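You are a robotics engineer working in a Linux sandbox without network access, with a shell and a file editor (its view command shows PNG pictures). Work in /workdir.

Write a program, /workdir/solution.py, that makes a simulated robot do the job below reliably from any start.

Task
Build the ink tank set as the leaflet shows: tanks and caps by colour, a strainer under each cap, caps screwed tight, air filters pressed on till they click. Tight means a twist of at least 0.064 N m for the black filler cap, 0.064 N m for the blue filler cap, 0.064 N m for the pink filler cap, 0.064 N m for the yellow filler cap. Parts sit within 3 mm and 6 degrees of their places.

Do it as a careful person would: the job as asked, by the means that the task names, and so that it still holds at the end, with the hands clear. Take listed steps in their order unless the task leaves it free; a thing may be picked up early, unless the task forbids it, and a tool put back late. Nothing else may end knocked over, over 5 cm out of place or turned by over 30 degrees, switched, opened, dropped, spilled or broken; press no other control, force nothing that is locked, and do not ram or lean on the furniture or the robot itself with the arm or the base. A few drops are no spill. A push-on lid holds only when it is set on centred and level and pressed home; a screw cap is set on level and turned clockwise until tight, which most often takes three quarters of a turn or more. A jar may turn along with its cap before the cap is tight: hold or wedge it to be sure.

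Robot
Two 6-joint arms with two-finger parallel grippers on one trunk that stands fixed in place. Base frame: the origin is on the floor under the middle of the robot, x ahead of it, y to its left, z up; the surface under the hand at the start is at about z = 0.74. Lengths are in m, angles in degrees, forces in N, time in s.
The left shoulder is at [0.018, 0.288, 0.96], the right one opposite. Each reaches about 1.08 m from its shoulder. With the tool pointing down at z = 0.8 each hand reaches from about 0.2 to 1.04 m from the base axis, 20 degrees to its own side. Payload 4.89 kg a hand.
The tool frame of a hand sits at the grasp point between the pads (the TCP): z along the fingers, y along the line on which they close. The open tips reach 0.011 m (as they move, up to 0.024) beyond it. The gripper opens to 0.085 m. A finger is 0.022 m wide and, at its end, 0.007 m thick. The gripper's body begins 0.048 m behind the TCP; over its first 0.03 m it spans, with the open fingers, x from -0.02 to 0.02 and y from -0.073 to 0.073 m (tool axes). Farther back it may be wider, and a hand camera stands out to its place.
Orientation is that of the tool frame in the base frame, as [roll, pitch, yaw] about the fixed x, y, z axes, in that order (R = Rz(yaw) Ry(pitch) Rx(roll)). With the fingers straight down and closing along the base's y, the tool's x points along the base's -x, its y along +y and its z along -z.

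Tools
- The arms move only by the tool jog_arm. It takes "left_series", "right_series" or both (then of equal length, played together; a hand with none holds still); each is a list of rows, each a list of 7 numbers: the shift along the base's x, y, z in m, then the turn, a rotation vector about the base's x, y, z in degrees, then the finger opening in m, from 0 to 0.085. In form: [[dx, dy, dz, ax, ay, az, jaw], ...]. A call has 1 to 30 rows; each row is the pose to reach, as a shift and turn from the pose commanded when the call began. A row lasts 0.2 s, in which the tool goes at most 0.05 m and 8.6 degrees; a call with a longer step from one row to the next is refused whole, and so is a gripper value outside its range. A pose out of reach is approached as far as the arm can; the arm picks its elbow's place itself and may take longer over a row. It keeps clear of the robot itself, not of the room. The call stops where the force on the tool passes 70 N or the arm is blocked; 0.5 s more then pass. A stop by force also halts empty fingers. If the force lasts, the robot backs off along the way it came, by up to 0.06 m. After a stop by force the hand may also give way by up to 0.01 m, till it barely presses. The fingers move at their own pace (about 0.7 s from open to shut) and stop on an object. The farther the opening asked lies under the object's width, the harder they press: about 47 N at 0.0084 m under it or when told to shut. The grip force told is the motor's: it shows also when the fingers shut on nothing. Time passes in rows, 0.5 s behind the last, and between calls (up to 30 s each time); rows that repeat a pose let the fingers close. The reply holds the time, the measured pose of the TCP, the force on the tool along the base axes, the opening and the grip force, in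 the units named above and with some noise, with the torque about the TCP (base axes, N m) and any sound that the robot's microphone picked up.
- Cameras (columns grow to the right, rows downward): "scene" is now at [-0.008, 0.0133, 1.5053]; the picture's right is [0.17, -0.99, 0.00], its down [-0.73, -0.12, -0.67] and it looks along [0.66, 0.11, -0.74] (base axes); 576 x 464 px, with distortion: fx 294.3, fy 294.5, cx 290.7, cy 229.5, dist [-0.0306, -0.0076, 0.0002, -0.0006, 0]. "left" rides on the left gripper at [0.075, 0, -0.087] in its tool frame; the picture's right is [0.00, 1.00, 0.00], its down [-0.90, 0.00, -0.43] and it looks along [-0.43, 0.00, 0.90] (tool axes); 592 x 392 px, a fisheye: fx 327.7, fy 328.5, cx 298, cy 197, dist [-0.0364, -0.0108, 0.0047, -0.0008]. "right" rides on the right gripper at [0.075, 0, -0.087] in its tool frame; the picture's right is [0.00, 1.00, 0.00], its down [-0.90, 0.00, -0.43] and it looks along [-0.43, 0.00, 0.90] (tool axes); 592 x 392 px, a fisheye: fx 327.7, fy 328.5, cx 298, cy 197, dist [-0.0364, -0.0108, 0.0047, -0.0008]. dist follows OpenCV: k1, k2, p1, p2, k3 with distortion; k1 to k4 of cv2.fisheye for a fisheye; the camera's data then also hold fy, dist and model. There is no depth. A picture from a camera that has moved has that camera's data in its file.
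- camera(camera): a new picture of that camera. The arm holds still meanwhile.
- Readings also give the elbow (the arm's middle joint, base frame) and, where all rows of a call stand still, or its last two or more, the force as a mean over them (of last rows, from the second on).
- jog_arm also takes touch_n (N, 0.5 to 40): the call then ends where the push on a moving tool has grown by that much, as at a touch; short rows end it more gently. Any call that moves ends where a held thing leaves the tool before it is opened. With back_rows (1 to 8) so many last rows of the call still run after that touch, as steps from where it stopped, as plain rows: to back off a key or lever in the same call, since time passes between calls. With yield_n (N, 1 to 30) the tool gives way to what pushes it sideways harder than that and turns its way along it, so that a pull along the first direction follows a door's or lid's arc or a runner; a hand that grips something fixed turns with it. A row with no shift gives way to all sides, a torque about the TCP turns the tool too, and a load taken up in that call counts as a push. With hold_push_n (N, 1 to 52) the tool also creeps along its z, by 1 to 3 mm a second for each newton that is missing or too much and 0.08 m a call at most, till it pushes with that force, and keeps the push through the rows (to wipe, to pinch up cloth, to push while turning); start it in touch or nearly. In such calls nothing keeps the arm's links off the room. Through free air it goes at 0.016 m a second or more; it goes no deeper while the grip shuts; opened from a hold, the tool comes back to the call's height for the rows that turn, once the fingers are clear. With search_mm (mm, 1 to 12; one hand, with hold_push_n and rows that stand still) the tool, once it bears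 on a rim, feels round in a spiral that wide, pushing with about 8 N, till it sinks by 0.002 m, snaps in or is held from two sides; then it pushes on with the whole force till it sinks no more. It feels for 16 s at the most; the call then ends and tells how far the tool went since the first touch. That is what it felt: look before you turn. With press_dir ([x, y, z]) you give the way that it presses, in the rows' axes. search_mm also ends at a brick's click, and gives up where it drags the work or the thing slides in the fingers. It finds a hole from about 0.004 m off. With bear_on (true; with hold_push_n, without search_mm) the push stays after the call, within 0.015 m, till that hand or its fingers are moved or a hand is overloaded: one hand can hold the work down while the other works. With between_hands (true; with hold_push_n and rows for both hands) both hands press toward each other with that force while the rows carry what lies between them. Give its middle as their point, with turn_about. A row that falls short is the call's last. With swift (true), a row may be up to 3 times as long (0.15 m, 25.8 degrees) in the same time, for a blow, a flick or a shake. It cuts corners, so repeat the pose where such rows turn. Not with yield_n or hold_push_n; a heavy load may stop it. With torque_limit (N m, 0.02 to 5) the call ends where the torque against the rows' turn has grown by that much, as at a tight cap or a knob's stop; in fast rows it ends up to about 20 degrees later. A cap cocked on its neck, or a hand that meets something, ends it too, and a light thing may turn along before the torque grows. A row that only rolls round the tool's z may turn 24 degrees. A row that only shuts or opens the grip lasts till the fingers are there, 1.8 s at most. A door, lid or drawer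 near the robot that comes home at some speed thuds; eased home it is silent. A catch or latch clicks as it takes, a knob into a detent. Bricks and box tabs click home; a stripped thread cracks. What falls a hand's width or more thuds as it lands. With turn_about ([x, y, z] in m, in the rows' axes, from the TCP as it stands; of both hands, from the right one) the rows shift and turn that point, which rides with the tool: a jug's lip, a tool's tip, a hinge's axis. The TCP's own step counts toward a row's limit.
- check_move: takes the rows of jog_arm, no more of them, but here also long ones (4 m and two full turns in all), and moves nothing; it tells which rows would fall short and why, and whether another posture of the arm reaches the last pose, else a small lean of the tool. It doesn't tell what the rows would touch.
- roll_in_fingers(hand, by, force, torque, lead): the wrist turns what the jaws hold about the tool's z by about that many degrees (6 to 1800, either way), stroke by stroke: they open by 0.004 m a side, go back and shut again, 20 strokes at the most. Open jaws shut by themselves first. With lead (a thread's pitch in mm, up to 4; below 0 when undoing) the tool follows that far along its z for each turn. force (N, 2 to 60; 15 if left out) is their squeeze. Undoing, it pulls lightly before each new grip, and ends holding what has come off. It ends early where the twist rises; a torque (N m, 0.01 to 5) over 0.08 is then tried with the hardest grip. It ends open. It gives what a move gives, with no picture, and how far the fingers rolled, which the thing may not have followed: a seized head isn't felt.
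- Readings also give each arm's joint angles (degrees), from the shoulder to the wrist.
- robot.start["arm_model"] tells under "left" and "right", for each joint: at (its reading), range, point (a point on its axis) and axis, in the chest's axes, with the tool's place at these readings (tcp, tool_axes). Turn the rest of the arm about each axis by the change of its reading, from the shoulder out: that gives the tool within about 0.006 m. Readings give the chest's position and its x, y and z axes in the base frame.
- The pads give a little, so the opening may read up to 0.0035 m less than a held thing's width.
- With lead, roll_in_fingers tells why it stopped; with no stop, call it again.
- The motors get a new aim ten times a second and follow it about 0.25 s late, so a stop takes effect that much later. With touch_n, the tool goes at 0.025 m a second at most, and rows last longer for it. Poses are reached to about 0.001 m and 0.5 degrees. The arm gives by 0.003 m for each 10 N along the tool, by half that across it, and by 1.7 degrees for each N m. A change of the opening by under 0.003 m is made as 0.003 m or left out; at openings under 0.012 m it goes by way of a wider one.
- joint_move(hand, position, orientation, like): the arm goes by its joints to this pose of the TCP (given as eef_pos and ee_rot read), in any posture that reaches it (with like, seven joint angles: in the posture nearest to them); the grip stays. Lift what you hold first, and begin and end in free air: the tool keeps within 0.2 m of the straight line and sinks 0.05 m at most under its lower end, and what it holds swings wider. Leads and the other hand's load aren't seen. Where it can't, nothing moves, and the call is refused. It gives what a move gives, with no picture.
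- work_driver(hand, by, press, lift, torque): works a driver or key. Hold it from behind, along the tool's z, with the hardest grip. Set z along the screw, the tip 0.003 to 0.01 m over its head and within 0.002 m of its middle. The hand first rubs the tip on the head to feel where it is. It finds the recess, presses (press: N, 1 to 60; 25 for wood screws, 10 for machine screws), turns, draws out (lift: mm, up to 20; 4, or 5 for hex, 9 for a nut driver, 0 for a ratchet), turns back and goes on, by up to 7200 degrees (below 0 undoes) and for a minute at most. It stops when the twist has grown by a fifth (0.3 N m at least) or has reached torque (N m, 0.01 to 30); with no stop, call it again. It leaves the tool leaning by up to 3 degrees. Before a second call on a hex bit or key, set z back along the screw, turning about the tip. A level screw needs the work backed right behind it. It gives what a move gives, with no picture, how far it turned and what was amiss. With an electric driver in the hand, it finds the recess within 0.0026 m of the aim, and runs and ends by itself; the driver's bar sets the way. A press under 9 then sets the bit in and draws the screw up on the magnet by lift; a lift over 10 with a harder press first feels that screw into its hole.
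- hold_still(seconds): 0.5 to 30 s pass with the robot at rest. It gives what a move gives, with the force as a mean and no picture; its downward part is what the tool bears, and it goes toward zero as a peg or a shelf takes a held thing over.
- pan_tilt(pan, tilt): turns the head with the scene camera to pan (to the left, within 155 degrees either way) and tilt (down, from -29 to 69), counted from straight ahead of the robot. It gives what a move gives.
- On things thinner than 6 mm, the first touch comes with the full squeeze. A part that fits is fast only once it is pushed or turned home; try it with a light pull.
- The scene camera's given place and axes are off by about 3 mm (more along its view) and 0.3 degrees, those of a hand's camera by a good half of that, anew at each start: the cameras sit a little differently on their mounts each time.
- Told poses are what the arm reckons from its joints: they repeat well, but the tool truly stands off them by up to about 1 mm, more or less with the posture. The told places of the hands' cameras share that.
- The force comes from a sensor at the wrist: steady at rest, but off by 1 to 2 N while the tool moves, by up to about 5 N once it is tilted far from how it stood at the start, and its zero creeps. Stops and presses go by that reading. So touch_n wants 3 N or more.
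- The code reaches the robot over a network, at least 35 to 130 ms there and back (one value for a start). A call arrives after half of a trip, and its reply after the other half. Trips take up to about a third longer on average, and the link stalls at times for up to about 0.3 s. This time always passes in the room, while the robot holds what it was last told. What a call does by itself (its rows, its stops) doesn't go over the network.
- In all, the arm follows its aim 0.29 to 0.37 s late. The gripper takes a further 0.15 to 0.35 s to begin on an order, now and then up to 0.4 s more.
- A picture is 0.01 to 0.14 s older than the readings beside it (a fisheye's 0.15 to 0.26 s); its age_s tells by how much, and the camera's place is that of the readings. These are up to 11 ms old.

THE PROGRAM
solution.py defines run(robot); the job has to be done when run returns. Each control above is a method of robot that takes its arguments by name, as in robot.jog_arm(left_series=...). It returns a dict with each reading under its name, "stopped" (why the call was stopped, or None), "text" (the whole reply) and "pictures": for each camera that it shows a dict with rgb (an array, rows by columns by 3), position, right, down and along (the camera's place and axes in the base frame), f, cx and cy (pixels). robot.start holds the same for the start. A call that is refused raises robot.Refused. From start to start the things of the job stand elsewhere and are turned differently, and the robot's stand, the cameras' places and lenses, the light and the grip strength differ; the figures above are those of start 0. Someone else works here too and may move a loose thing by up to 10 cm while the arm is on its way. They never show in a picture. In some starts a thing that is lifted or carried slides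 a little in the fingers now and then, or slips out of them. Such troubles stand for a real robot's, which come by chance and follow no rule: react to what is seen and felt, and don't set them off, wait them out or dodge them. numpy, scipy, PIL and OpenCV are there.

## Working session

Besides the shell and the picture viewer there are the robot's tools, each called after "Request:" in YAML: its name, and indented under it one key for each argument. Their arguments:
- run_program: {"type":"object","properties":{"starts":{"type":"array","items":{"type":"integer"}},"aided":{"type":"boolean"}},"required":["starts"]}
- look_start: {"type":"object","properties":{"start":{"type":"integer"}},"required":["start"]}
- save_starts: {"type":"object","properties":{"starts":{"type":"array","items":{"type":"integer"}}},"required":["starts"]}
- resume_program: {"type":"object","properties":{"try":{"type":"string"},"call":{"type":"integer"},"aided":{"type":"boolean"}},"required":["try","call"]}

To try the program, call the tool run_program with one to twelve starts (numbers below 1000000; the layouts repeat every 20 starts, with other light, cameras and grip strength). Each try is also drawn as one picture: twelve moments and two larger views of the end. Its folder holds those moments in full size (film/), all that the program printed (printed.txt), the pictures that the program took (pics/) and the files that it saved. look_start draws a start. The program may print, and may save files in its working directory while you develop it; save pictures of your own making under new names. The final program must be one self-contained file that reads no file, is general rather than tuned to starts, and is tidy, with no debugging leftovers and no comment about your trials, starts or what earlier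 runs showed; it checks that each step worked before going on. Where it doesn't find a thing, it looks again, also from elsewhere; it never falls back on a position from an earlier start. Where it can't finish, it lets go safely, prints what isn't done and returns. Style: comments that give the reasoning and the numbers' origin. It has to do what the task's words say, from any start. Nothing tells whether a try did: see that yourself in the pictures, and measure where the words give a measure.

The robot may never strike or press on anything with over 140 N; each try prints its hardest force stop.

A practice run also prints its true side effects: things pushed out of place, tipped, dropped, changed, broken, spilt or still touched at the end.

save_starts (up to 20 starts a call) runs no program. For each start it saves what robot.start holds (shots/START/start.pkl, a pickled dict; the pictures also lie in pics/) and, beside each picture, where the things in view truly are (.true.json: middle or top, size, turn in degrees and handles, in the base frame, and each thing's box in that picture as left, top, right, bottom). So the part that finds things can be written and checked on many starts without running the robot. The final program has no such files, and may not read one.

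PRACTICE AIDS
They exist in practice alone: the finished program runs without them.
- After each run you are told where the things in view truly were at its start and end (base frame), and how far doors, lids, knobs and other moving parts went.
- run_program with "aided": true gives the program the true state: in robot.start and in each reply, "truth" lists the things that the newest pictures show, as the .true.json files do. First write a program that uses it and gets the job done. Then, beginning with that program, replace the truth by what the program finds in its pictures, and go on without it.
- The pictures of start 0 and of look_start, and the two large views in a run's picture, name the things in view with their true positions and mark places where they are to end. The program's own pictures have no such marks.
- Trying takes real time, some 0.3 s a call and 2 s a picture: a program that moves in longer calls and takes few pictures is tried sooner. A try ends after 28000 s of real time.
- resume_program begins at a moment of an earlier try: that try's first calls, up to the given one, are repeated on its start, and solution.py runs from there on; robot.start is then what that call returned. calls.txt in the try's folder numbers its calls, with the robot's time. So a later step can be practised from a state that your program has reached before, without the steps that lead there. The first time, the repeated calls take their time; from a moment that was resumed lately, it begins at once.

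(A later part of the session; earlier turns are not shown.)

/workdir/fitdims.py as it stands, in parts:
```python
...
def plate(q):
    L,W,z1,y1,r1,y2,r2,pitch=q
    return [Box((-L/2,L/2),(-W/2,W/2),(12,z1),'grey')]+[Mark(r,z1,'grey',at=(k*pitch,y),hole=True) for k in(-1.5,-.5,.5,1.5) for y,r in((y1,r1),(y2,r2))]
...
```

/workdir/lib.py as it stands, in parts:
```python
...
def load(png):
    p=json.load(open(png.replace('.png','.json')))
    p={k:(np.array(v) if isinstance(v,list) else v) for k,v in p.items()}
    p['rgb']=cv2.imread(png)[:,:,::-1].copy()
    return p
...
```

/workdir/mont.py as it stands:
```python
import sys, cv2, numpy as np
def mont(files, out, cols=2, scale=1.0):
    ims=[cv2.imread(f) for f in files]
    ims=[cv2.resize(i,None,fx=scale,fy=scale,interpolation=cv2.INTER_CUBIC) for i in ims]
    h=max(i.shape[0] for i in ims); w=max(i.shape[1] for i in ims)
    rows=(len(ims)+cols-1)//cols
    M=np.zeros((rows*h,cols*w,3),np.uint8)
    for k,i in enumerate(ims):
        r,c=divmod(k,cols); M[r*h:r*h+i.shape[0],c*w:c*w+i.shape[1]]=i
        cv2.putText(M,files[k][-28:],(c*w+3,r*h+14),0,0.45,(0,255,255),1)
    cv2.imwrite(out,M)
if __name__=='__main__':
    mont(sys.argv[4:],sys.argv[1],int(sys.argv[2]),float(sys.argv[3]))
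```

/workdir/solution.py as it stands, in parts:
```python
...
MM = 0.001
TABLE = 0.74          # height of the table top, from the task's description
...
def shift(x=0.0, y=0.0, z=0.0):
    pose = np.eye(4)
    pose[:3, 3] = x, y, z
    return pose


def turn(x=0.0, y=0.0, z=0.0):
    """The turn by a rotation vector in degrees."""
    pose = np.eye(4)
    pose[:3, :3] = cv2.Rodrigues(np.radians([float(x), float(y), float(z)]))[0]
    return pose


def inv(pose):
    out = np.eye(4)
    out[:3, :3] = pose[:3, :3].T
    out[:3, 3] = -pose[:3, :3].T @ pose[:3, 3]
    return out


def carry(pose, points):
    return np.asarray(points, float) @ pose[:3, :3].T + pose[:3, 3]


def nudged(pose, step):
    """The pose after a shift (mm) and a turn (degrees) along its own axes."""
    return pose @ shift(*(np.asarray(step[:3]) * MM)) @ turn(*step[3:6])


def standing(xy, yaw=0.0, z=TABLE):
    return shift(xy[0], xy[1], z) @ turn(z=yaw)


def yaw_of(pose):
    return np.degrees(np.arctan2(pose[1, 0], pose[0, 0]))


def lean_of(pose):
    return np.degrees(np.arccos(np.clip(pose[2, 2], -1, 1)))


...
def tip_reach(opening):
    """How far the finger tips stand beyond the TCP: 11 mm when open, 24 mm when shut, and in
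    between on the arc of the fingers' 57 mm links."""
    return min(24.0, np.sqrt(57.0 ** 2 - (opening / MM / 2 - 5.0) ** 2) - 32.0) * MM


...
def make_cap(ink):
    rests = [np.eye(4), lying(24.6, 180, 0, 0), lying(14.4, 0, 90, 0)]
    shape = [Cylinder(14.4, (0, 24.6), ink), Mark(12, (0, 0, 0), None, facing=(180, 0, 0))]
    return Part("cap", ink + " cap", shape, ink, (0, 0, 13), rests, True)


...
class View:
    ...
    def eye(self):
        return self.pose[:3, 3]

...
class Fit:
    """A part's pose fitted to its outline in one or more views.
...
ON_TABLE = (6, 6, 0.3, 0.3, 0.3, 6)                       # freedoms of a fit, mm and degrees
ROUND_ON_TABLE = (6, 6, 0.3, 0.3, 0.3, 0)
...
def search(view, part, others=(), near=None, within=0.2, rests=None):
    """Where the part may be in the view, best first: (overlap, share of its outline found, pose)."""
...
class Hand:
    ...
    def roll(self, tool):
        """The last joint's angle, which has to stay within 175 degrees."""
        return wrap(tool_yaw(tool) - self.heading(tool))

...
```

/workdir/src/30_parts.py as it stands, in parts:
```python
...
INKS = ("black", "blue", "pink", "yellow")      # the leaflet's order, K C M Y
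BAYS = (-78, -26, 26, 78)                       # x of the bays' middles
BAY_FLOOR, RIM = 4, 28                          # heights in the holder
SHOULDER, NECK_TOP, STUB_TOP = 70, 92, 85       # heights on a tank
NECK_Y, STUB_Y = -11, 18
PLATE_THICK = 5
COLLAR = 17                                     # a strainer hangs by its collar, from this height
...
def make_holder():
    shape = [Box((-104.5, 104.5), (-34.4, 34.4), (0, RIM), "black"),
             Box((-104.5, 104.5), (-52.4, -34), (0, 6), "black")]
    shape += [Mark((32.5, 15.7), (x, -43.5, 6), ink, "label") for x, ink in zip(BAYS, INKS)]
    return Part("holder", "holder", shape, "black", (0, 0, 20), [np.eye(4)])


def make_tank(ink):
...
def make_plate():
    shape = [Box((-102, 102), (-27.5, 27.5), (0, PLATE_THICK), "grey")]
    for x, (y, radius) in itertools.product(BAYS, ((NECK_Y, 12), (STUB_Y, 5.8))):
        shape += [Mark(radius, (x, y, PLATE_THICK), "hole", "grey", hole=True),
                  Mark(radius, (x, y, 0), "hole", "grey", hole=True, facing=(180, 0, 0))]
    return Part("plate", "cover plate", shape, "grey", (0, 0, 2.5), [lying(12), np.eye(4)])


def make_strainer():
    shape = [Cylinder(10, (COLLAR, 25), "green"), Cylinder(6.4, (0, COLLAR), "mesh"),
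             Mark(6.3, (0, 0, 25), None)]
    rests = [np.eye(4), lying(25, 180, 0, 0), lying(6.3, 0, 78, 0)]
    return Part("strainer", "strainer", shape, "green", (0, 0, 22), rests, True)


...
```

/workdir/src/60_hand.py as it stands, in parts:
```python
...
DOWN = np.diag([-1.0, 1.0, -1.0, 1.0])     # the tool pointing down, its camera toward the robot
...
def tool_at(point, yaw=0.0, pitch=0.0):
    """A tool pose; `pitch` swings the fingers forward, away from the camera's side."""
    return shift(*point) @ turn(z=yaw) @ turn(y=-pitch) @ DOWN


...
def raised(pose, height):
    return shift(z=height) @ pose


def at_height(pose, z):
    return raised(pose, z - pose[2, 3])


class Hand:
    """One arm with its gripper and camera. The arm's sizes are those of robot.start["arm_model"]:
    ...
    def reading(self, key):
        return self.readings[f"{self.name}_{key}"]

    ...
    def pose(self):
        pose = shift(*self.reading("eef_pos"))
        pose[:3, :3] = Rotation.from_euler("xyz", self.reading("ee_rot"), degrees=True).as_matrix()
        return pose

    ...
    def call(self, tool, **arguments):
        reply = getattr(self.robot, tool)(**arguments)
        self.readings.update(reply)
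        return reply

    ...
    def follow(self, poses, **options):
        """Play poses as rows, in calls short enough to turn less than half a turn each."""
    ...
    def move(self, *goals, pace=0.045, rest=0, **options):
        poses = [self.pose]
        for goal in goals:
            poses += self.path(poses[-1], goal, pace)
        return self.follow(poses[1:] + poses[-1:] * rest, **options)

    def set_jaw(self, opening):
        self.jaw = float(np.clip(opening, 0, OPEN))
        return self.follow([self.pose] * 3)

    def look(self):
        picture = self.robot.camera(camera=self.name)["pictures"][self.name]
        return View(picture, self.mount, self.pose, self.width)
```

View /workdir/v/m.png

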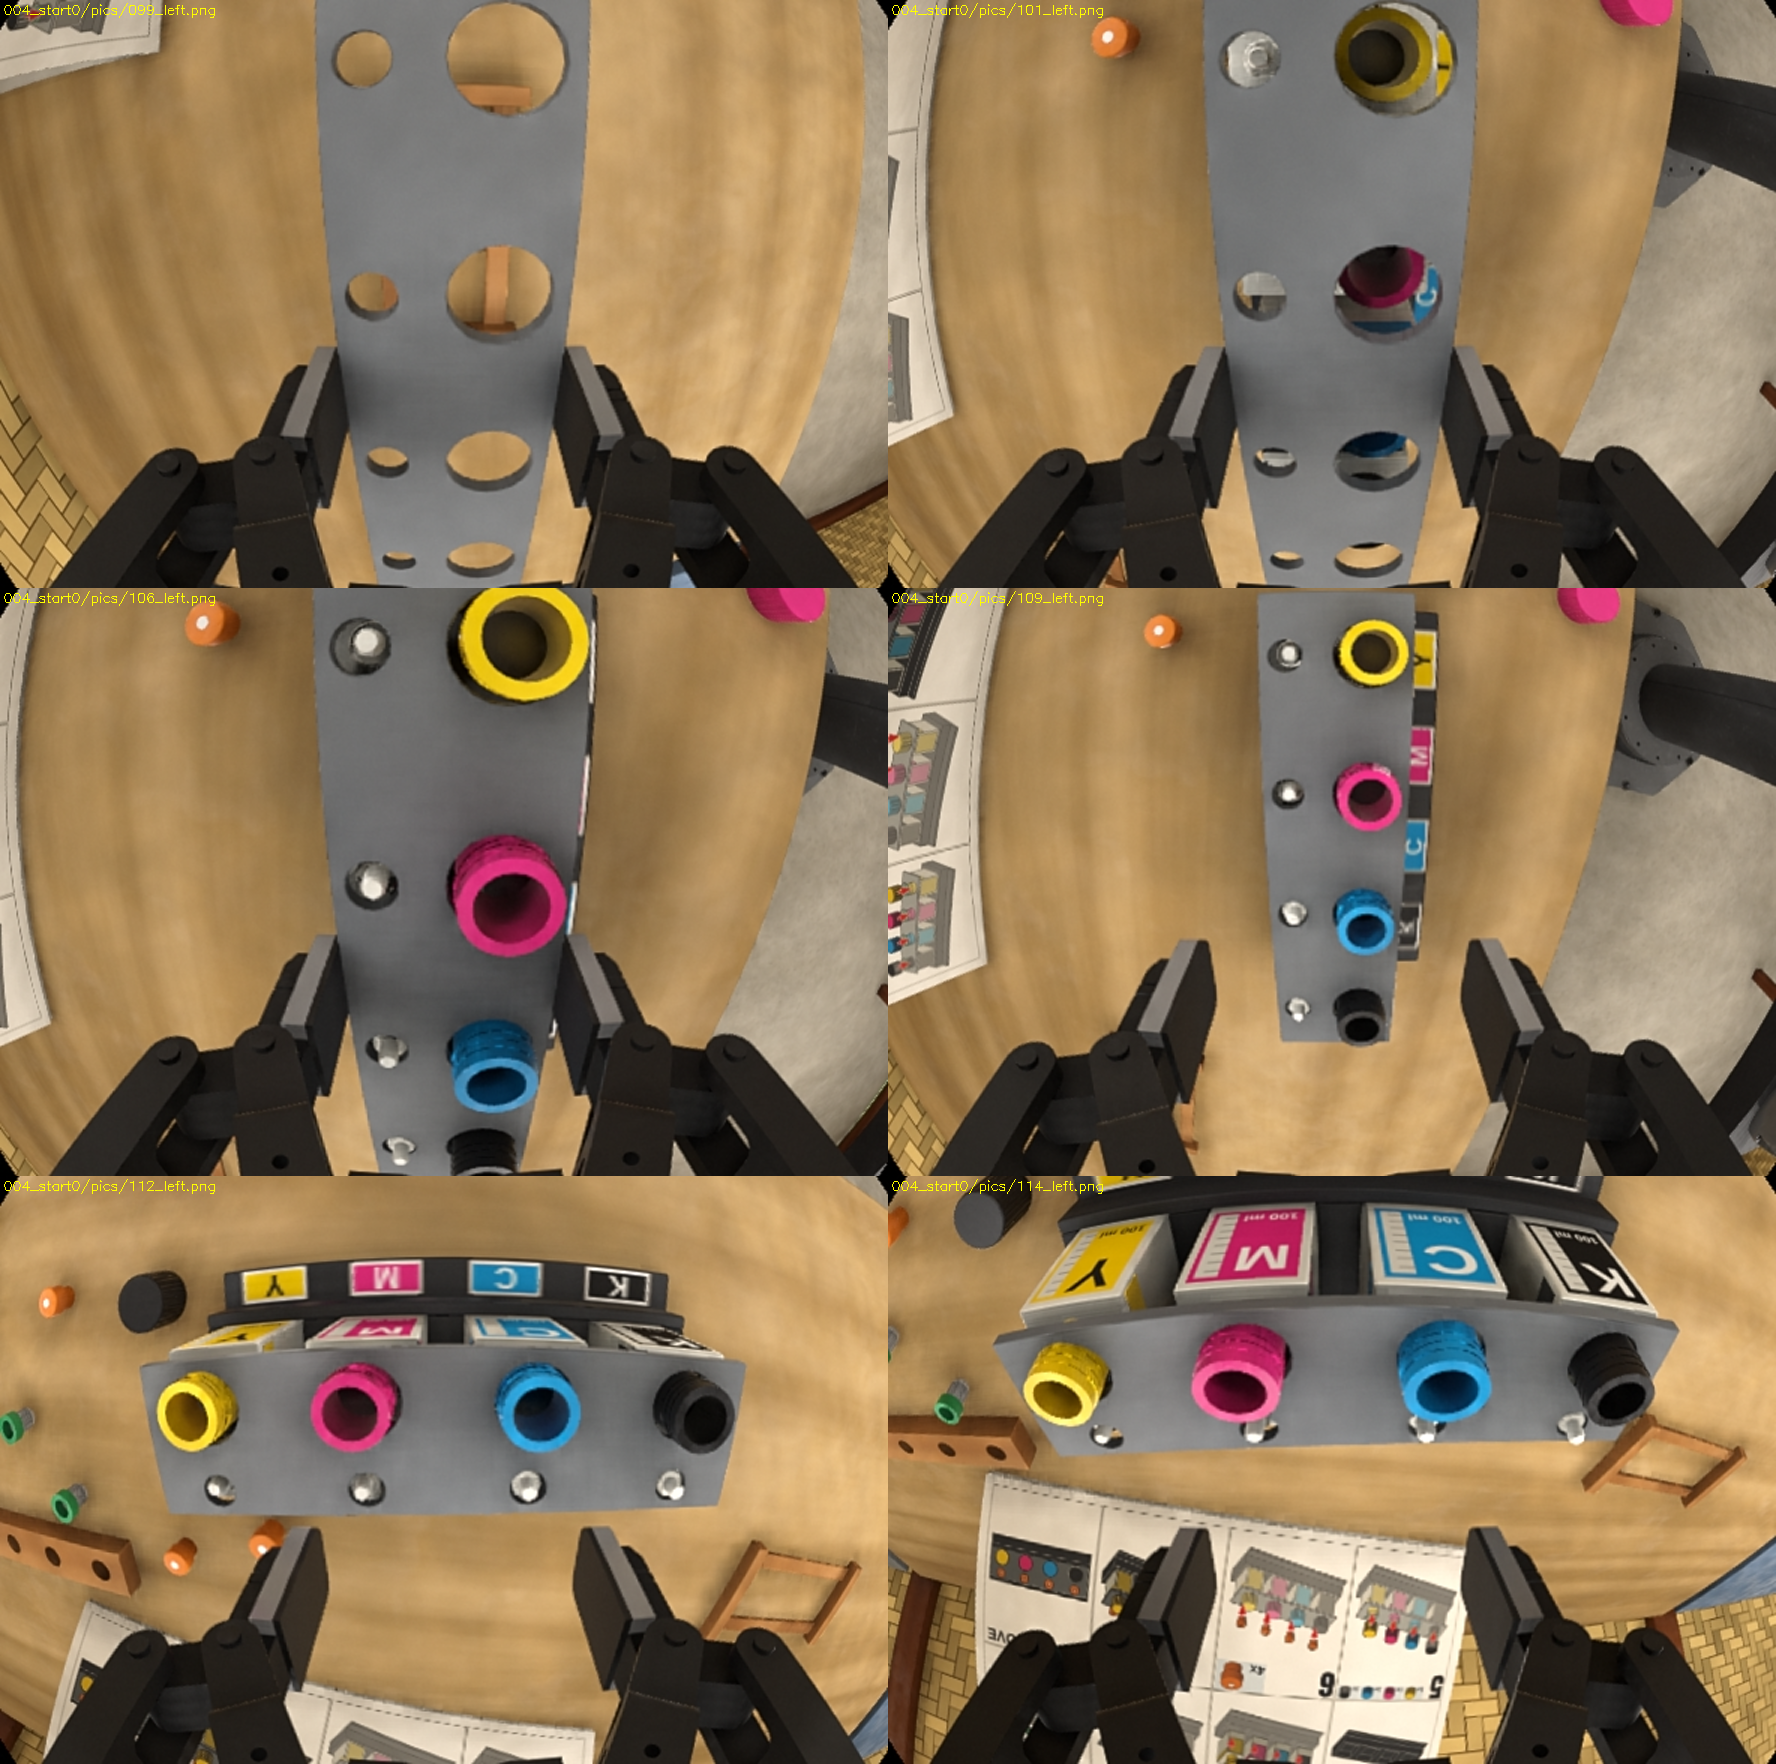

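```bash
cd /workdir && python3 - <<'E'
import pickle,numpy as np
for s in (0,3,7,12):
    d=pickle.load(open(f'shots/{s}/start.pkl','rb'))
    print(s,[np.round(np.array(d['arm_model'][n]['point'][0])+d['chest position'],4) for n in('left','right')],d['chest axes'][0])
print(d['arm_model']['left'])
E
sed -i 's/BAY_FLOOR, RIM = 4, 28/BAY_FLOOR, RIM = 8, 28/' src/30_parts.py
sed -i 's/self.base = np.array(robot.start.*/self.base = np.array([0.06, 0.42 * self.side, 0.96])/' src/60_hand.py
cat > exphead.py <<'E'

def P3(p): return '(%.1f %.1f %.1f) yaw %.2f lean %.2f'%(*(p[:3,3]*1000),yaw_of(p),lean_of(p))
np.set_printoptions(precision=2,suppress=True,linewidth=160)
def say(h,tag,r):
    extra=[l for l in r['text'].split('\n') if not l.startswith(('left_','right_','chest','head','clock','left joints','right joints','truth'))]
    print(tag,'t',r['clock'],'pos',np.array(h.reading('eef_pos'))*1000,h.reading('ee_rot'),'F',h.force,'T',h.reading('ft_torque'),'w',h.width,h.reading('grasp_force'),[e[:400] for e in extra],[k for k in r if not k.startswith(('left_','right_','chest','head','clock','text','pictures','stopped','truth','left j','right j'))])
E
cat > exp2.py <<'E'
def run(robot):
    R=dict(robot.start); L=Hand(robot,'left',R)
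    L.mount=nudged(np.eye(4),[-1.0,-0.4,2.2,-0.2,0.18,0])
    holder=make_holder(); holder.pose=standing((0.678,0.155),-84)@shift(0,0.009)
    L.jaw=0.066
    say(L,'up',L.move(at_height(L.pose,0.92),tool_at([0.69,0.155,0.92],6),rest=2))
    f=Fit([L.look()],holder.shape,holder.pose,ON_TABLE); holder.pose=f.pose; print(P3(f.pose),f.score)
    H=holder.pose
    L.set_jaw(0.0)
    top=(BAY_FLOOR+SHOULDER+PLATE_THICK)*MM
    for x in (52,-52,52):
        g=H@shift(x*MM,0.004,top+tip_reach(0))@turn(z=90)@DOWN
        say(L,'over',L.move(raised(g,0.03),raised(g,0.008)))
        print(' expect',g[2,3])
        say(L,'touch',L.move(raised(g,-0.003),pace=0.001,touch_n=4))
        say(L,'press',L.follow([L.pose]*6,hold_push_n=15))
        say(L,'off',L.move(raised(g,0.03)))
    L.jaw=0.04
    say(L,'up',L.move(tool_at([0.69,0.155,0.89],6),rest=4))
    v=L.look(); plate=make_plate()
    f=Fit([v],plate.shape,H@shift(0,0,(BAY_FLOOR+SHOULDER)*MM),(2,2,5,3,3,2)); print('plate',f.score,f.step)
    spots=[(0.781,-0.078),(0.73,-0.121),(0.692,-0.19),(0.646,-0.17)]
    for ink,bx,xy in zip(INKS,BAYS,spots):
        s=make_strainer(); s.pose=standing(xy)
        g=shift(z=0.0185+tip_reach(0.02))@turn(z=6)@DOWN
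        L.jaw=0.036
        say(L,'over',L.move(at_height(L.pose,0.92),at_height(s.pose@g,0.92),raised(s.pose@g,0.025),rest=2))
        f=Fit([L.look()],s.shape,s.pose,ROUND_ON_TABLE); print('strainer',f.score,f.step); s.pose=shift(*f.pose[:2,3],TABLE)
        say(L,'down',L.move(s.pose@g,pace=0.01))
        say(L,'grip',L.set_jaw(0.016))
        say(L,'lift',L.move(at_height(L.pose,0.91),rest=2))
        f=Fit([L.look()],s.shape,L.pose@inv(g),(3,1,2,1,5,0)); print(' held',f.score,f.count,f.step)
        tank=make_tank(ink); tank.pose=H@shift(bx*MM,0,BAY_FLOOR*MM)
        mouth=carry(tank.pose,[0,NECK_Y*MM,NECK_TOP*MM])
        say(L,'carry',L.move(at_height(shift(*mouth)@g,0.91),raised(shift(*mouth)@g,0.012),rest=2))
        v=L.look()
        f=Fit([v],s.shape,L.pose@inv(g),(3,1,2,1,5,0)); print(' held',f.score,f.count,f.step)
        f=Fit([v],tank.shape[2:5],tank.pose,(2,2,0.3,0.1,0.1,0.1),others=[(s.shape,L.pose@inv(g))]); print(' neck',f.score,f.count,f.step)
        mouth=carry(f.pose,[0,NECK_Y*MM,NECK_TOP*MM]); goal=raised(shift(*mouth)@g,-COLLAR*MM); print(' expect',goal[:3,3]*1000)
        say(L,'align',L.move(raised(goal,0.021)))
        say(L,'in',L.move(raised(goal,-0.003),pace=0.0012,touch_n=4))
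        say(L,'still',L.call('hold_still',seconds=0.5))
        say(L,'open',L.set_jaw(0.03))
        say(L,'up',L.move(at_height(L.pose,0.89),rest=2))
        f=Fit([L.look()],s.shape[:1],goal@inv(g),(2,2,2,2,2,0)); print(' seated',f.score,f.step)
E
cat src/*.py exphead.py exp2.py > solution.py
```

```text
0 [array([0.0601, 0.42  , 0.9601]), array([ 0.0601, -0.42  ,  0.9601])] [1.0, -0.0004, 0.0]
3 [array([0.06  , 0.4198, 0.96  ]), array([ 0.06  , -0.4202,  0.96  ])] [1.0, -0.0004, 0.0]
7 [array([0.0601, 0.42  , 0.96  ]), array([ 0.0601, -0.42  ,  0.96  ])] [1.0, -0.0004, 0.0]
12 [array([0.0599, 0.4201, 0.96  ]), array([ 0.0599, -0.4199,  0.96  ])] [1.0, -0.0004, 0.0]
{'at': [12.3, 4.0, 0.0, 99.52, 103.55, 89.93, 12.26], 'range': [[-170.0, 170.0], [-95.0, 112.0], [0.0, 0.0], [2.0, 164.0], [-66.0, 273.0], [-170.0, 170.0], [-175.0, 175.0]], 'point': [[0.06, 0.42, 0.0], [0.0306, 0.2852, 0.0], [0.0306, 0.2852, 0.0], [0.0875, 0.4068, 0.424], [0.4599, 0.3256, 0.3323], [0.4328, 0.2015, 0.3323], [0.5306, 0.1801, 0.2323]], 'axis': [[0.0, 0.0, -1.0], [0.2131, 0.977, 0.0], [0.0, 0.0, 0.0], [0.2131, 0.977, 0.0], [-0.2131, -0.977, 0.0], [0.977, -0.2131, 0.0005], [-0.0002, 0.0014, 1.0]], 'slides': [False, False, False, False, False, False, False], 'tcp': [0.5306, 0.1799, 0.0903], 'tool_axes': [[-1.0, 0.0007, -0.0002], [0.0007, 1.0, -0.0014], [0.0002, -0.0014, -1.0]]}
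```

Request:
resume_program:
  try: "004_start0"
  call: 90

```text
start 0: the program ran to its end; ended at 280 s after 73 calls; force stops 0; side effects: none; picture: runs/005_start0/film.png
truly, at the start (base frame, m): tank holder middle [0.678, 0.155, 0.754], turned -84.0 degrees; black ink tank middle [0.63, 0.548, 0.786], turned 97.0 degrees; ink strainer middle [0.781, -0.078, 0.752], turned 9.0 degrees; blue ink tank middle [0.606, 0.433, 0.786], turned 88.0 degrees; ink strainer middle [0.73, -0.121, 0.752], turned 31.0 degrees; pink ink tank middle [0.796, 0.602, 0.786], turned 67.0 degrees; ink strainer middle [0.692, -0.19, 0.752], turned 135.0 degrees; yellow ink tank middle [0.694, 0.378, 0.786], turned 11.0 degrees; ink strainer middle [0.646, -0.17, 0.752], turned -168.0 degrees; tank cover plate middle [0.814, 0.429, 0.754], turned -97.0 degrees; black filler cap middle [0.658, 0.007, 0.752], turned 28.0 degrees; air filter middle [0.787, 0.068, 0.75], turned -91.0 degrees; blue filler cap middle [0.601, -0.275, 0.752], turned -45.0 degrees; air filter middle [0.809, 0.007, 0.75], turned 83.0 degrees; pink filler cap middle [0.562, 0.015, 0.752], turned -165.0 degrees; air filter middle [0.653, -0.07, 0.75], turned 175.0 degrees
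truly, at the end (base frame, m): tank holder middle [0.678, 0.155, 0.754], turned -84.0 degrees; black ink tank middle [0.679, 0.234, 0.794], turned -84.0 degrees; ink strainer middle [0.667, 0.233, 0.835], turned 9.0 degrees; blue ink tank middle [0.684, 0.182, 0.794], turned -84.0 degrees; ink strainer middle [0.673, 0.181, 0.835], turned 32.0 degrees; pink ink tank middle [0.69, 0.13, 0.794], turned -84.0 degrees; ink strainer middle [0.679, 0.129, 0.835], turned 135.0 degrees; yellow ink tank middle [0.695, 0.078, 0.794], turned -84.0 degrees; ink strainer middle [0.684, 0.078, 0.835], turned -168.0 degrees; tank cover plate middle [0.686, 0.157, 0.82], turned -84.0 degrees; black filler cap middle [0.658, 0.007, 0.752], turned 28.0 degrees; air filter middle [0.787, 0.068, 0.75], turned -91.0 degrees; blue filler cap middle [0.601, -0.275, 0.752], turned -45.0 degrees; air filter middle [0.809, 0.007, 0.75], turned 83.0 degrees; pink filler cap middle [0.562, 0.015, 0.752], turned -165.0 degrees; air filter middle [0.653, -0.07, 0.75], turned 175.0 degrees
247.8 pos [678.2 128.8 886.7] [-179.8, -0.1, -173.7] F [ 0.2  0.5 -0.4] T [-0.06, -0.01, 0.01] w 0.0203 17.6 [] []
in t 252.9 pos [678.2 129.  865.9] [-179.9, -0.1, -173.8] F [-0.3 -0.6  0.1] T [0.04, -0.07, -0.02] w 0.0203 17.4 ["stopped in row 21 (left hand): the force on the tool changed by as much as was asked; the commanded pose now lies on the row's line, as far along as the tool got"] []
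still t 254.0 pos [678.2 129.  865.9] [-179.8, -0.1, -173.8] F [-0.3 -0.4 -0.3] T [0.03, -0.08, -0.02] w 0.0203 17.9 [] []
open t 255.8 pos [678.2 129.  865.9] [-179.8, -0.1, -174.3] F [ 0.  -0.1 -0.3] T [0.01, -0.02, -0.01] w 0.0301 0.0 [] []
up t 257.2 pos [678.2 129.3 889.8] [-179.8, -0.1, -174.3] F [ 0.5 -0.3 -0.3] T [0.04, 0.06, -0.01] w 0.0301 0.0 [] []
 seated 1.0 [-0.78  0.57  1.15 -0.38 -0.42  0.  ]
over t 260.8 pos [ 646.6 -169.8  807.7] [179.9, -0.1, -173.9] F [0.7 0.1 0.2] T [-0.01, 0.07, 0.02] w 0.036 0.0 [] []
strainer 0.9466666666666667 [-0.99 -0.23  0.05  0.   -0.01  0.  ]
down t 262.3 pos [ 644.2 -170.2  783. ] [179.8, 0.4, -173.9] F [-0.1  0.2  0.4] T [-0.02, -0.05, 0.01] w 0.036 0.0 [] []
grip t 264.8 pos [ 644.2 -170.2  782.5] [179.8, 0.4, -173.9] F [0.4 0.  0.5] T [0.01, 0.03, 0.01] w 0.0203 18.7 [] []
lift t 266.6 pos [ 644.8 -170.7  909.9] [179.8, 0.4, -173.9] F [-0.2 -0.7 -0.1] T [0.1, -0.06, -0.02] w 0.0203 17.4 [] []
 held 0.859375 64 [-0.07  0.9   0.79 -0.26 -1.79  0.  ]
carry t 269.4 pos [683.2  78.  894.4] [180.0, -0.2, -173.9] F [-0.4 -0.4 -0.1] T [0.04, -0.08, 0.0] w 0.0203 17.7 [] []
 held 0.8153846153846154 65 [ 0.1   0.96  0.87 -0.33 -1.52  0.  ]
 neck 0.9583333333333334 96 [-0.14 -0.42  0.    0.    0.   -0.  ]
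 expect [683.08  77.46 865.6 ]
align t 270.5 pos [683.4  77.7 887.2] [180.0, -0.2, -173.9] F [-0.4  0.5  0.6] T [-0.09, -0.05, 0.02] w 0.0203 18.3 [] []
in t 275.6 pos [682.8  77.  865.2] [180.0, 0.1, -174.2] F [-0.2  0.6  1.4] T [-0.08, -0.08, 0.01] w 0.0203 18.0 ["stopped in row 21 (left hand): the force on the tool changed by as much as was asked; the commanded pose now lies on the row's line, as far along as the tool got"] []
still t 276.7 pos [682.8  77.  865.2] [180.0, 0.1, -174.2] F [-0.4  0.3  0.6] T [-0.05, -0.1, 0.01] w 0.0203 18.0 [] []
open t 278.3 pos [682.8  77.  865.2] [180.0, 0.1, -174.2] F [0.1 0.5 0.6] T [-0.08, -0.04, 0.01] w 0.0304 0.1 [] []
up t 279.7 pos [682.7  76.8 890.2] [180.0, 0.1, -174.2] F [ 0.4  0.2 -0.3] T [-0.04, 0.03, -0.01] w 0.0304 0.0 [] []
 seated 1.0 [-0.7   0.17  1.05 -0.02 -0.32  0.  ]
```

```bash
cd /workdir && cut -c1-330 runs/005_start0/printed.txt | head -48; tail -3 runs/005_start0/calls.txt; ls runs/005_start0/pics/*.png | wc -l; python3 mont.py v/m.png 3 1.0 $(ls runs/005_start0/pics/*left.png | tail -9)
```

```text
up t 162.2 pos [690.1 155.3 919.8] [-179.9, 0.2, -174.2] F [ 0.5  0.7 -0.2] T [-0.09, 0.06, 0.0] w 0.0661 0.0 [] []
(686.0 156.1 740.1) yaw -83.91 lean 0.11 0.694331983805668
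over t 165.8 pos [695.7 104.3 855.1] [179.6, -0.4, -173.6] F [-0.8  0.5  1. ] T [-0.08, -0.15, 0.01] w 0.0 37.7 [] []
 expect 0.8470692739226385
touch t 169.0 pos [696.  104.4 847.2] [180.0, 0.0, -174.0] F [0.  1.1 0.9] T [-0.09, -0.04, 0.03] w 0.0 36.3 ["stopped in row 12 (left hand): the force on the tool changed by as much as was asked; the commanded pose now lies on the row's line, as far along as the tool got"] []
press t 171.0 pos [696.1 104.5 847.1] [-179.8, 0.2, -174.0] F [-2.7 -0.4 14.7] T [-0.04, 0.07, 0.05] w 0.0 37.4 [] []
off t 172.0 pos [694.8 105.6 869.6] [-179.8, -0.3, -174.0] F [ 0.3 -0.1  0.3] T [0.03, 0.04, 0.0] w 0.0 37.7 [] []
over t 173.6 pos [685.1 207.9 855.8] [179.8, -0.3, -174.0] F [-0.5  0.   0.3] T [0.01, -0.09, 0.03] w 0.0 37.9 [] []
 expect 0.8470809652784012
touch t 176.7 pos [685.1 207.8 847.3] [179.7, 0.1, -174.0] F [ 1.3 -0.4  1.4] T [0.05, 0.14, 0.01] w 0.0 38.2 ["stopped in row 12 (left hand): the force on the tool changed by as much as was asked; the commanded pose now lies on the row's line, as far along as the tool got"] []
press t 178.7 pos [685.1 207.8 847.2] [179.7, 0.3, -174.0] F [ 0.5  0.8 13.4] T [0.04, 0.18, -0.02] w 0.0 37.2 [] []
off t 179.7 pos [684.2 208.6 870.5] [-179.7, -0.2, -174.0] F [-0.2  0.4 -0.2] T [-0.03, -0.06, 0.0] w 0.0 37.7 [] []
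over t 181.3 pos [695.9 104.4 855.3] [180.0, -0.3, -173.7] F [-0.5  0.4  0.5] T [-0.05, -0.11, 0.01] w 0.0 38.2 [] []
 expect 0.8470692739226385
touch t 184.5 pos [696.1 105.2 847.3] [180.0, -0.3, -173.7] F [-0.5  0.   1.7] T [0.01, -0.1, 0.02] w 0.0 37.3 ["stopped in row 12 (left hand): the force on the tool changed by as much as was asked; the commanded pose now lies on the row's line, as far along as the tool got"] []
press t 186.5 pos [696.1 105.1 847.2] [180.0, 0.0, -173.6] F [-2.2  1.8 16.5] T [0.03, -0.06, 0.04] w 0.0 36.8 [] []
off t 187.5 pos [694.3 105.2 869.2] [180.0, 0.0, -174.1] F [ 0.4  0.1 -0.6] T [0.0, 0.04, 0.01] w 0.0 37.4 [] []
up t 189.5 pos [691.3 154.5 890.2] [180.0, 0.0, -174.1] F [-0.5 -0.3 -0.8] T [0.04, -0.08, 0.0] w 0.04 0.0 [] []
plate 0.5226824457593688 [-1.08 -1.    0.17  0.15  0.1  -0.45]
over t 193.0 pos [780.3 -78.1 807.3] [-179.9, 0.0, -174.1] F [0.9 0.6 1.7] T [-0.08, 0.1, 0.02] w 0.036 0.1 [] []
strainer 0.9466666666666667 [-1.21  0.2   0.04 -0.   -0.01  0.  ]
down t 194.5 pos [780.2 -77.3 782.7] [180.0, 0.0, -174.1] F [-0.4  0.6 -0.1] T [-0.08, -0.09, 0.04] w 0.036 0.1 [] []
grip t 196.3 pos [780.2 -77.5 782.6] [-179.9, 0.0, -173.6] F [-0.6  0.8  0. ] T [-0.11, -0.11, 0.03] w 0.0203 18.2 [] []
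lift t 198.1 pos [779.6 -77.4 910.3] [-180.0, 0.0, -173.6] F [ 0.   0.7 -0.6] T [-0.08, -0.02, -0.01] w 0.0203 18.3 [] []
 held 0.859375 64 [-0.34  0.69  0.24 -0.18 -1.63  0.  ]
carry t 201.3 pos [667.6 233.1 894.6] [179.9, 0.0, -174.1] F [ 0.3 -0.5  0.5] T [0.07, 0.01, 0.0] w 0.0203 18.5 [] []
 held 0.765625 64 [-0.63  0.72  0.27 -0.24 -1.55  0.  ]
 neck 0.6764705882352942 68 [-0.21  0.56 -0.   -0.    0.   -0.  ]
 expect [667.51 232.76 865.61]
align t 202.4 pos [666.9 231.6 886.3] [179.9, 0.0, -174.1] F [ 0.2  0.1 -0.2] T [-0.01, 0.0, 0.0] w 0.0203 18.1 [] []
in t 207.1 pos [667.7 233.1 865.6] [179.9, 0.0, -174.1] F [0.  0.  1.7] T [-0.11, -0.04, -0.01] w 0.0203 18.2 ["stopped in row 20 (left hand): the force on the tool changed by as much as was asked; the commanded pose now lies on the row's line, as far along as the tool got"] []
still t 208.2 pos [667.7 233.2 865.7] [179.9, 0.0, -174.1] F [0.2 0.4 1.4] T [-0.11, -0.01, -0.01] w 0.0203 18.3 [] []
open t 210.0 pos [667.7 233.2 865.7] [179.9, 0.0, -174.1] F [0.3 0.4 1.3] T [-0.07, 0.0, 0.0] w 0.0301 0.1 [] []
up t 211.4 pos [667.6 233.1 889.9] [179.9, 0.0, -174.1] F [-0.5  0.8 -0.4] T [-0.1, -0.12, -0.02] w 0.0301 0.1 [] []
 seated 1.0 [-1.55  0.55  1.71 -0.22 -0.68  0.  ]
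over t 215.1 pos [ 730.4 -121.5  807.5] [-179.9, -0.1, -174.1] F [ 0.4 -0.2  0.8] T [0.03, 0.02, 0.0] w 0.036 0.1 [] []
strainer 0.9466666666666667 [-1.22 -0.12  0.05  0.   -0.01  0.  ]
down t 216.7 pos [ 728.8 -120.8  782.4] [-179.9, -0.1, -174.1] F [0.2 0.5 0.2] T [-0.06, -0.02, 0.01] w 0.036 0.0 [] []
grip t 219.2 pos [ 728.9 -120.8  782.4] [-179.9, -0.1, -174.1] F [0.  0.4 0.6] T [-0.04, -0.04, 0.01] w 0.02 18.2 [] []
lift t 221.0 pos [ 728.6 -120.7  910.3] [-179.9, -0.1, -174.1] F [ 0.8 -0.1 -0.2] T [0.01, 0.08, 0.02] w 0.02 17.9 [] []
 held 0.8571428571428571 63 [-0.2   0.91  0.9  -0.25 -2.16  0.  ]
carry t 223.9 pos [672.8 180.8 894.5] [179.9, 0.0, -173.7] F [-0.3  0.3  0.8] T [-0.03, -0.09, 0.02] w 0.02 18.3 [] []
 held 0.6190476190476191 63 [-0.23  0.87  0.99 -0.31 -1.84  0.  ]
 neck 0.9375 96 [-0.18  0.05  0.    0.    0.   -0.  ]
 expect [672.52 180.97 865.61]
align t 225.1 pos [671.9 181.5 886.7] [179.9, 0.0, -174.2] F [-0.5  0.7  0.1] T [-0.08, -0.1, 0.01] w 0.02 17.9 [] []
in t 230.1 pos [672.7 180.3 865.2] [179.9, 0.0, -174.2] F [-0.5 -0.1  1.5] T [0.03, -0.12, 0.02] w 0.02 18.1 ["stopped in row 21 (left hand): the force on the tool changed by as much as was asked; the commanded pose now lies on the row's line, as far along as the tool got"] []
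still t 231.2 pos [672.7 180.2 865.2] [179.9, 0.0, -174.2] F [-0.8 -0.3  0.8] T [0.05, -0.12, 0.01] w 0.02 17.7 [] []
161 278.3 s jog_arm
162 279.7 s jog_arm
163 279.8 s camera
18
```

View /workdir/v/m.png

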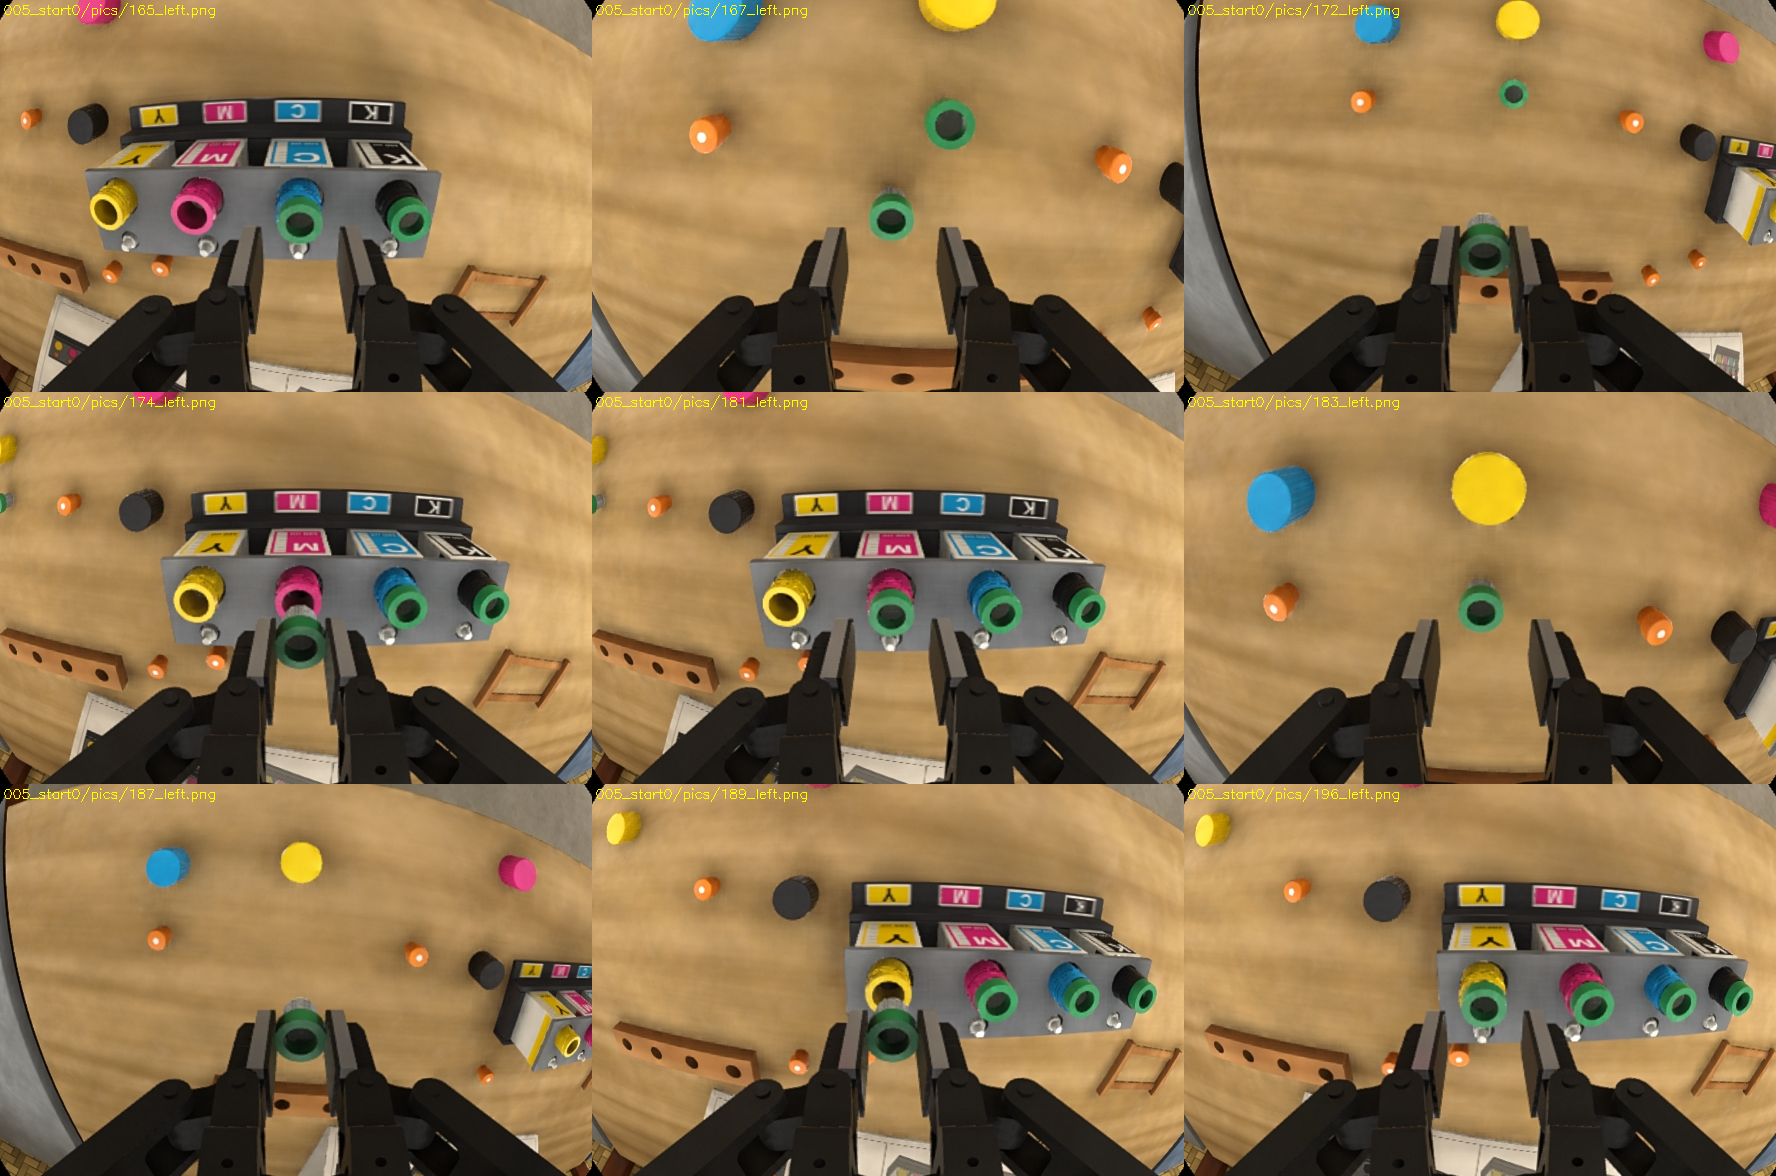

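```bash
cd /workdir && cat > exp3.py <<'E'
def raw(L,row,n=1,**k):
    return L.call('jog_arm',left_series=[[*[float(c)*(i+1)/n for c in row],L.jaw] for i in range(n)],**k)
def run(robot):
    R=dict(robot.start); L=Hand(robot,'left',R); L.jaw=0.045
    L.mount=nudged(np.eye(4),[-1.0,-0.4,2.2,-0.2,0.18,0])
    H=standing((0.6865,0.156),-84)
    L.move(at_height(L.pose,0.92))
    for ax in (0,1,2):
        out=[]
        for s in [1]*6+[-1]*6:
            row=[0]*6; row[ax]=0.0003*s; raw(L,row); out.append(np.array(L.reading('eef_pos'))*1000)
        print('axis',ax); print((np.array(out)-out[0]).T)
    spots={'black':(0.658,0.007),'blue':(0.601,-0.275),'pink':(0.562,0.015),'yellow':None}
    for ink,bx in zip(INKS,BAYS):
        s=make_cap(ink); L.jaw=0.045
        if spots[ink] is None:
            L.move(at_height(L.pose,0.92),tool_at([0.63,-0.15,0.92],6),rest=2); s.pose=search(L.look(),s)[0][2]; s.pose=standing(s.pose[:2,3])
        else: s.pose=standing(spots[ink])
        g=shift(z=0.0246-0.012+tip_reach(0.029))@turn(z=6)@DOWN
        L.move(at_height(L.pose,0.92),at_height(s.pose@g,0.92),raised(s.pose@g,0.03),rest=2)
        f=Fit([L.look()],s.shape,s.pose,ROUND_ON_TABLE); print(ink,'cap',f.score,f.step); s.pose=shift(*f.pose[:2,3],TABLE)
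        L.move(s.pose@g,pace=0.01)
        say(L,'grip',L.set_jaw(0.024))
        L.move(at_height(L.pose,0.92))
        tank=make_tank(ink); tank.pose=H@shift(bx*MM,0,BAY_FLOOR*MM)
        mouth=carry(tank.pose,[0,NECK_Y*MM,NECK_TOP*MM])
        g=turn(z=90)@g
        L.move(at_height(shift(*mouth)@g,0.92),raised(shift(*mouth)@g,0.022),rest=2)
        v=L.look()
        f=Fit([v],s.shape,L.pose@inv(g),(3,1,2,1,5,0)); print(' held',f.score,f.count,f.step)
        goal=shift(*mouth)@g; print(' mouth tcp',goal[:3,3]*1000, 'roll',L.roll(goal))
        say(L,'align',L.move(raised(goal,0.010)))
        say(L,'on',L.move(raised(goal,-0.02),pace=0.0012,touch_n=4))
        L.look()
        if ink=='black':
            for k in range(9):
                say(L,'turn',raw(L,[0,0,0,0,0,-24],3,hold_push_n=5,torque_limit=0.15))
            print([l for l in R['text'].split('\n')])
            L.look()
        if ink=='blue':
            say(L,'roll',L.call('roll_in_fingers',hand='left',by=720,lead=2.5,torque=0.1,force=20))
            L.look()
        if ink=='pink':
            say(L,'turn',raw(L,[0,0,0,0,0,-170],22,hold_push_n=8,torque_limit=0.12))
            say(L,'turn',raw(L,[0,0,0,0,0,-80],10,hold_push_n=8,torque_limit=0.12))
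            say(L,'still',L.call('hold_still',seconds=1))
        if ink=='yellow':
            say(L,'roll',L.call('roll_in_fingers',hand='left',by=720,lead=3,force=20))
            L.look()
        say(L,'open',L.set_jaw(0.04))
        L.move(at_height(L.pose,0.90),rest=2); L.look()
E
cat src/*.py exphead.py exp3.py > solution.py
```

```text
(no output)
```

Request:
resume_program:
  try: "005_start0"
  call: 162

```text
start 0: the program ran to its end; ended at 482 s after 111 calls; force stops 0; side effects: none; picture: runs/006_start0/film.png
truly, at the start (base frame, m): tank holder middle [0.678, 0.155, 0.754], turned -84.0 degrees; black ink tank middle [0.63, 0.548, 0.786], turned 97.0 degrees; ink strainer middle [0.781, -0.078, 0.752], turned 9.0 degrees; blue ink tank middle [0.606, 0.433, 0.786], turned 88.0 degrees; ink strainer middle [0.73, -0.121, 0.752], turned 31.0 degrees; pink ink tank middle [0.796, 0.602, 0.786], turned 67.0 degrees; ink strainer middle [0.692, -0.19, 0.752], turned 135.0 degrees; yellow ink tank middle [0.694, 0.378, 0.786], turned 11.0 degrees; ink strainer middle [0.646, -0.17, 0.752], turned -168.0 degrees; tank cover plate middle [0.814, 0.429, 0.754], turned -97.0 degrees; black filler cap middle [0.658, 0.007, 0.752], turned 28.0 degrees; air filter middle [0.787, 0.068, 0.75], turned -91.0 degrees; blue filler cap middle [0.601, -0.275, 0.752], turned -45.0 degrees; air filter middle [0.809, 0.007, 0.75], turned 83.0 degrees; pink filler cap middle [0.562, 0.015, 0.752], turned -165.0 degrees; air filter middle [0.653, -0.07, 0.75], turned 175.0 degrees
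truly, at the end (base frame, m): tank holder middle [0.676, 0.155, 0.754], turned -88.0 degrees; black ink tank middle [0.681, 0.233, 0.794], turned -87.0 degrees; blue ink tank middle [0.684, 0.181, 0.794], turned -87.0 degrees; ink strainer middle [0.673, 0.181, 0.835], turned 29.0 degrees; pink ink tank middle [0.686, 0.129, 0.794], turned -88.0 degrees; yellow ink tank middle [0.689, 0.077, 0.794], turned -87.0 degrees; tank cover plate middle [0.685, 0.155, 0.82], turned -87.0 degrees; black filler cap middle [0.671, 0.232, 0.842], turned -101.0 degrees; air filter middle [0.787, 0.068, 0.75], turned -91.0 degrees; blue filler cap middle [0.601, -0.275, 0.752], turned -45.0 degrees; air filter middle [0.809, 0.007, 0.75], turned 83.0 degrees; pink filler cap middle [0.675, 0.129, 0.844], turned 33.0 degrees; air filter middle [0.653, -0.07, 0.75], turned 175.0 degrees; yellow filler cap middle [0.678, 0.077, 0.844], turned -58.0 degrees; air filter middle [0.661, -0.284, 0.75], turned -32.0 degrees; strainer rack middle [0.83, -0.14, 0.749], turned -90.0 degrees
.3, -87.8] F [ 0.   0.4 -0.3] T [-0.04, -0.03, 0.0] w 0.032 0.0 ['fingers rolled: 1.0', 'strokes: 2', 'stopped: the twist at the wrist rose to the torque asked for'] ['fingers rolled', 'strokes']
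open t 387.4 pos [673.  180.5 856.6] [-179.8, -0.3, -87.8] F [-0.2  0.5 -0.3] T [-0.06, -0.06, 0.0] w 0.04 0.1 [] []
pink cap 0.9534883720930233 [-0.87  0.39  0.03  0.01 -0.    0.  ]
grip t 396.7 pos [561.8  15.2 776.8] [180.0, 0.1, -173.8] F [-0.2  0.3 -0.1] T [-0.06, -0.07, 0.0] w 0.0284 18.2 [] []
 held 1.0 48 [-0.74  0.45  1.03 -0.03 -1.35  0.  ]
 mouth tcp [678.28 128.99 876.6 ] roll 109.9818984924554
align t 403.2 pos [678.9 128.9 886.4] [-180.0, -0.1, -83.7] F [0.7 0.  0.5] T [-0.01, 0.09, 0.0] w 0.0284 17.8 [] []
on t 404.9 pos [678.8 129.  884.8] [-180.0, -0.1, -83.7] F [0.7 0.3 1.3] T [-0.04, 0.09, -0.01] w 0.0284 18.6 ["stopped in row 5 (left hand): the force on the tool changed by as much as was asked; the commanded pose now lies on the row's line, as far along as the tool got"] []
turn t 413.1 pos [677.4 127.9 875.5] [180.0, 0.2, 106.2] F [-2.3 -1.   9.3] T [-0.11, 0.26, 0.03] w 0.0284 18.3 [] []
turn t 416.3 pos [678.1 128.5 867.5] [179.8, 0.3, 26.3] F [-2.  -0.8  6.5] T [0.08, 0.12, 0.0] w 0.0284 18.0 [] []
still t 417.9 pos [678.1 128.5 867.5] [179.8, 0.3, 26.3] F [-2.2 -0.7  6.8] T [0.06, 0.09, 0.01] w 0.0284 18.0 [] []
open t 420.1 pos [678.  128.5 867.6] [179.8, 0.3, 26.3] F [ 0.3 -0.5  0.4] T [0.08, 0.04, -0.01] w 0.04 0.0 [] []
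yellow cap 0.9767441860465116 [-0.09 -0.03  0.01 -0.01 -0.    0.  ]
grip t 434.1 pos [ 590.  -173.1  776.8] [180.0, 0.1, -174.2] F [-0.4 -0.1  0.2] T [-0.01, -0.08, -0.02] w 0.0284 18.1 [] []
 held 0.9791666666666666 48 [-0.71  0.92  1.21 -0.06 -1.    0.  ]
 mouth tcp [683.71  77.28 876.6 ] roll 114.01724511300847
align t 440.7 pos [684.   77.2 886.2] [180.0, 0.1, -83.9] F [0.4 0.  0.2] T [0.0, 0.03, 0.0] w 0.0284 18.4 [] []
on t 442.4 pos [683.9  77.3 884.8] [180.0, 0.1, -83.9] F [ 1.3 -0.2  1.5] T [0.04, 0.17, -0.01] w 0.0284 18.3 ["stopped in row 5 (left hand): the force on the tool changed by as much as was asked; the commanded pose now lies on the row's line, as far along as the tool got"] []
roll t 478.6 pos [681.7  77.1 887. ] [179.7, 0.5, -174.4] F [0.5 0.3 0.2] T [-0.03, 0.03, 0.01] w 0.0 38.3 ['fingers rolled: 450.0', 'strokes: 3', 'stopped: the grip shut on nothing'] ['fingers rolled', 'strokes']
open t 480.9 pos [681.7  77.1 887. ] [179.7, 0.5, -174.4] F [0.1 0.5 0.3] T [-0.06, -0.02, 0.01] w 0.04 0.1 [] []
```

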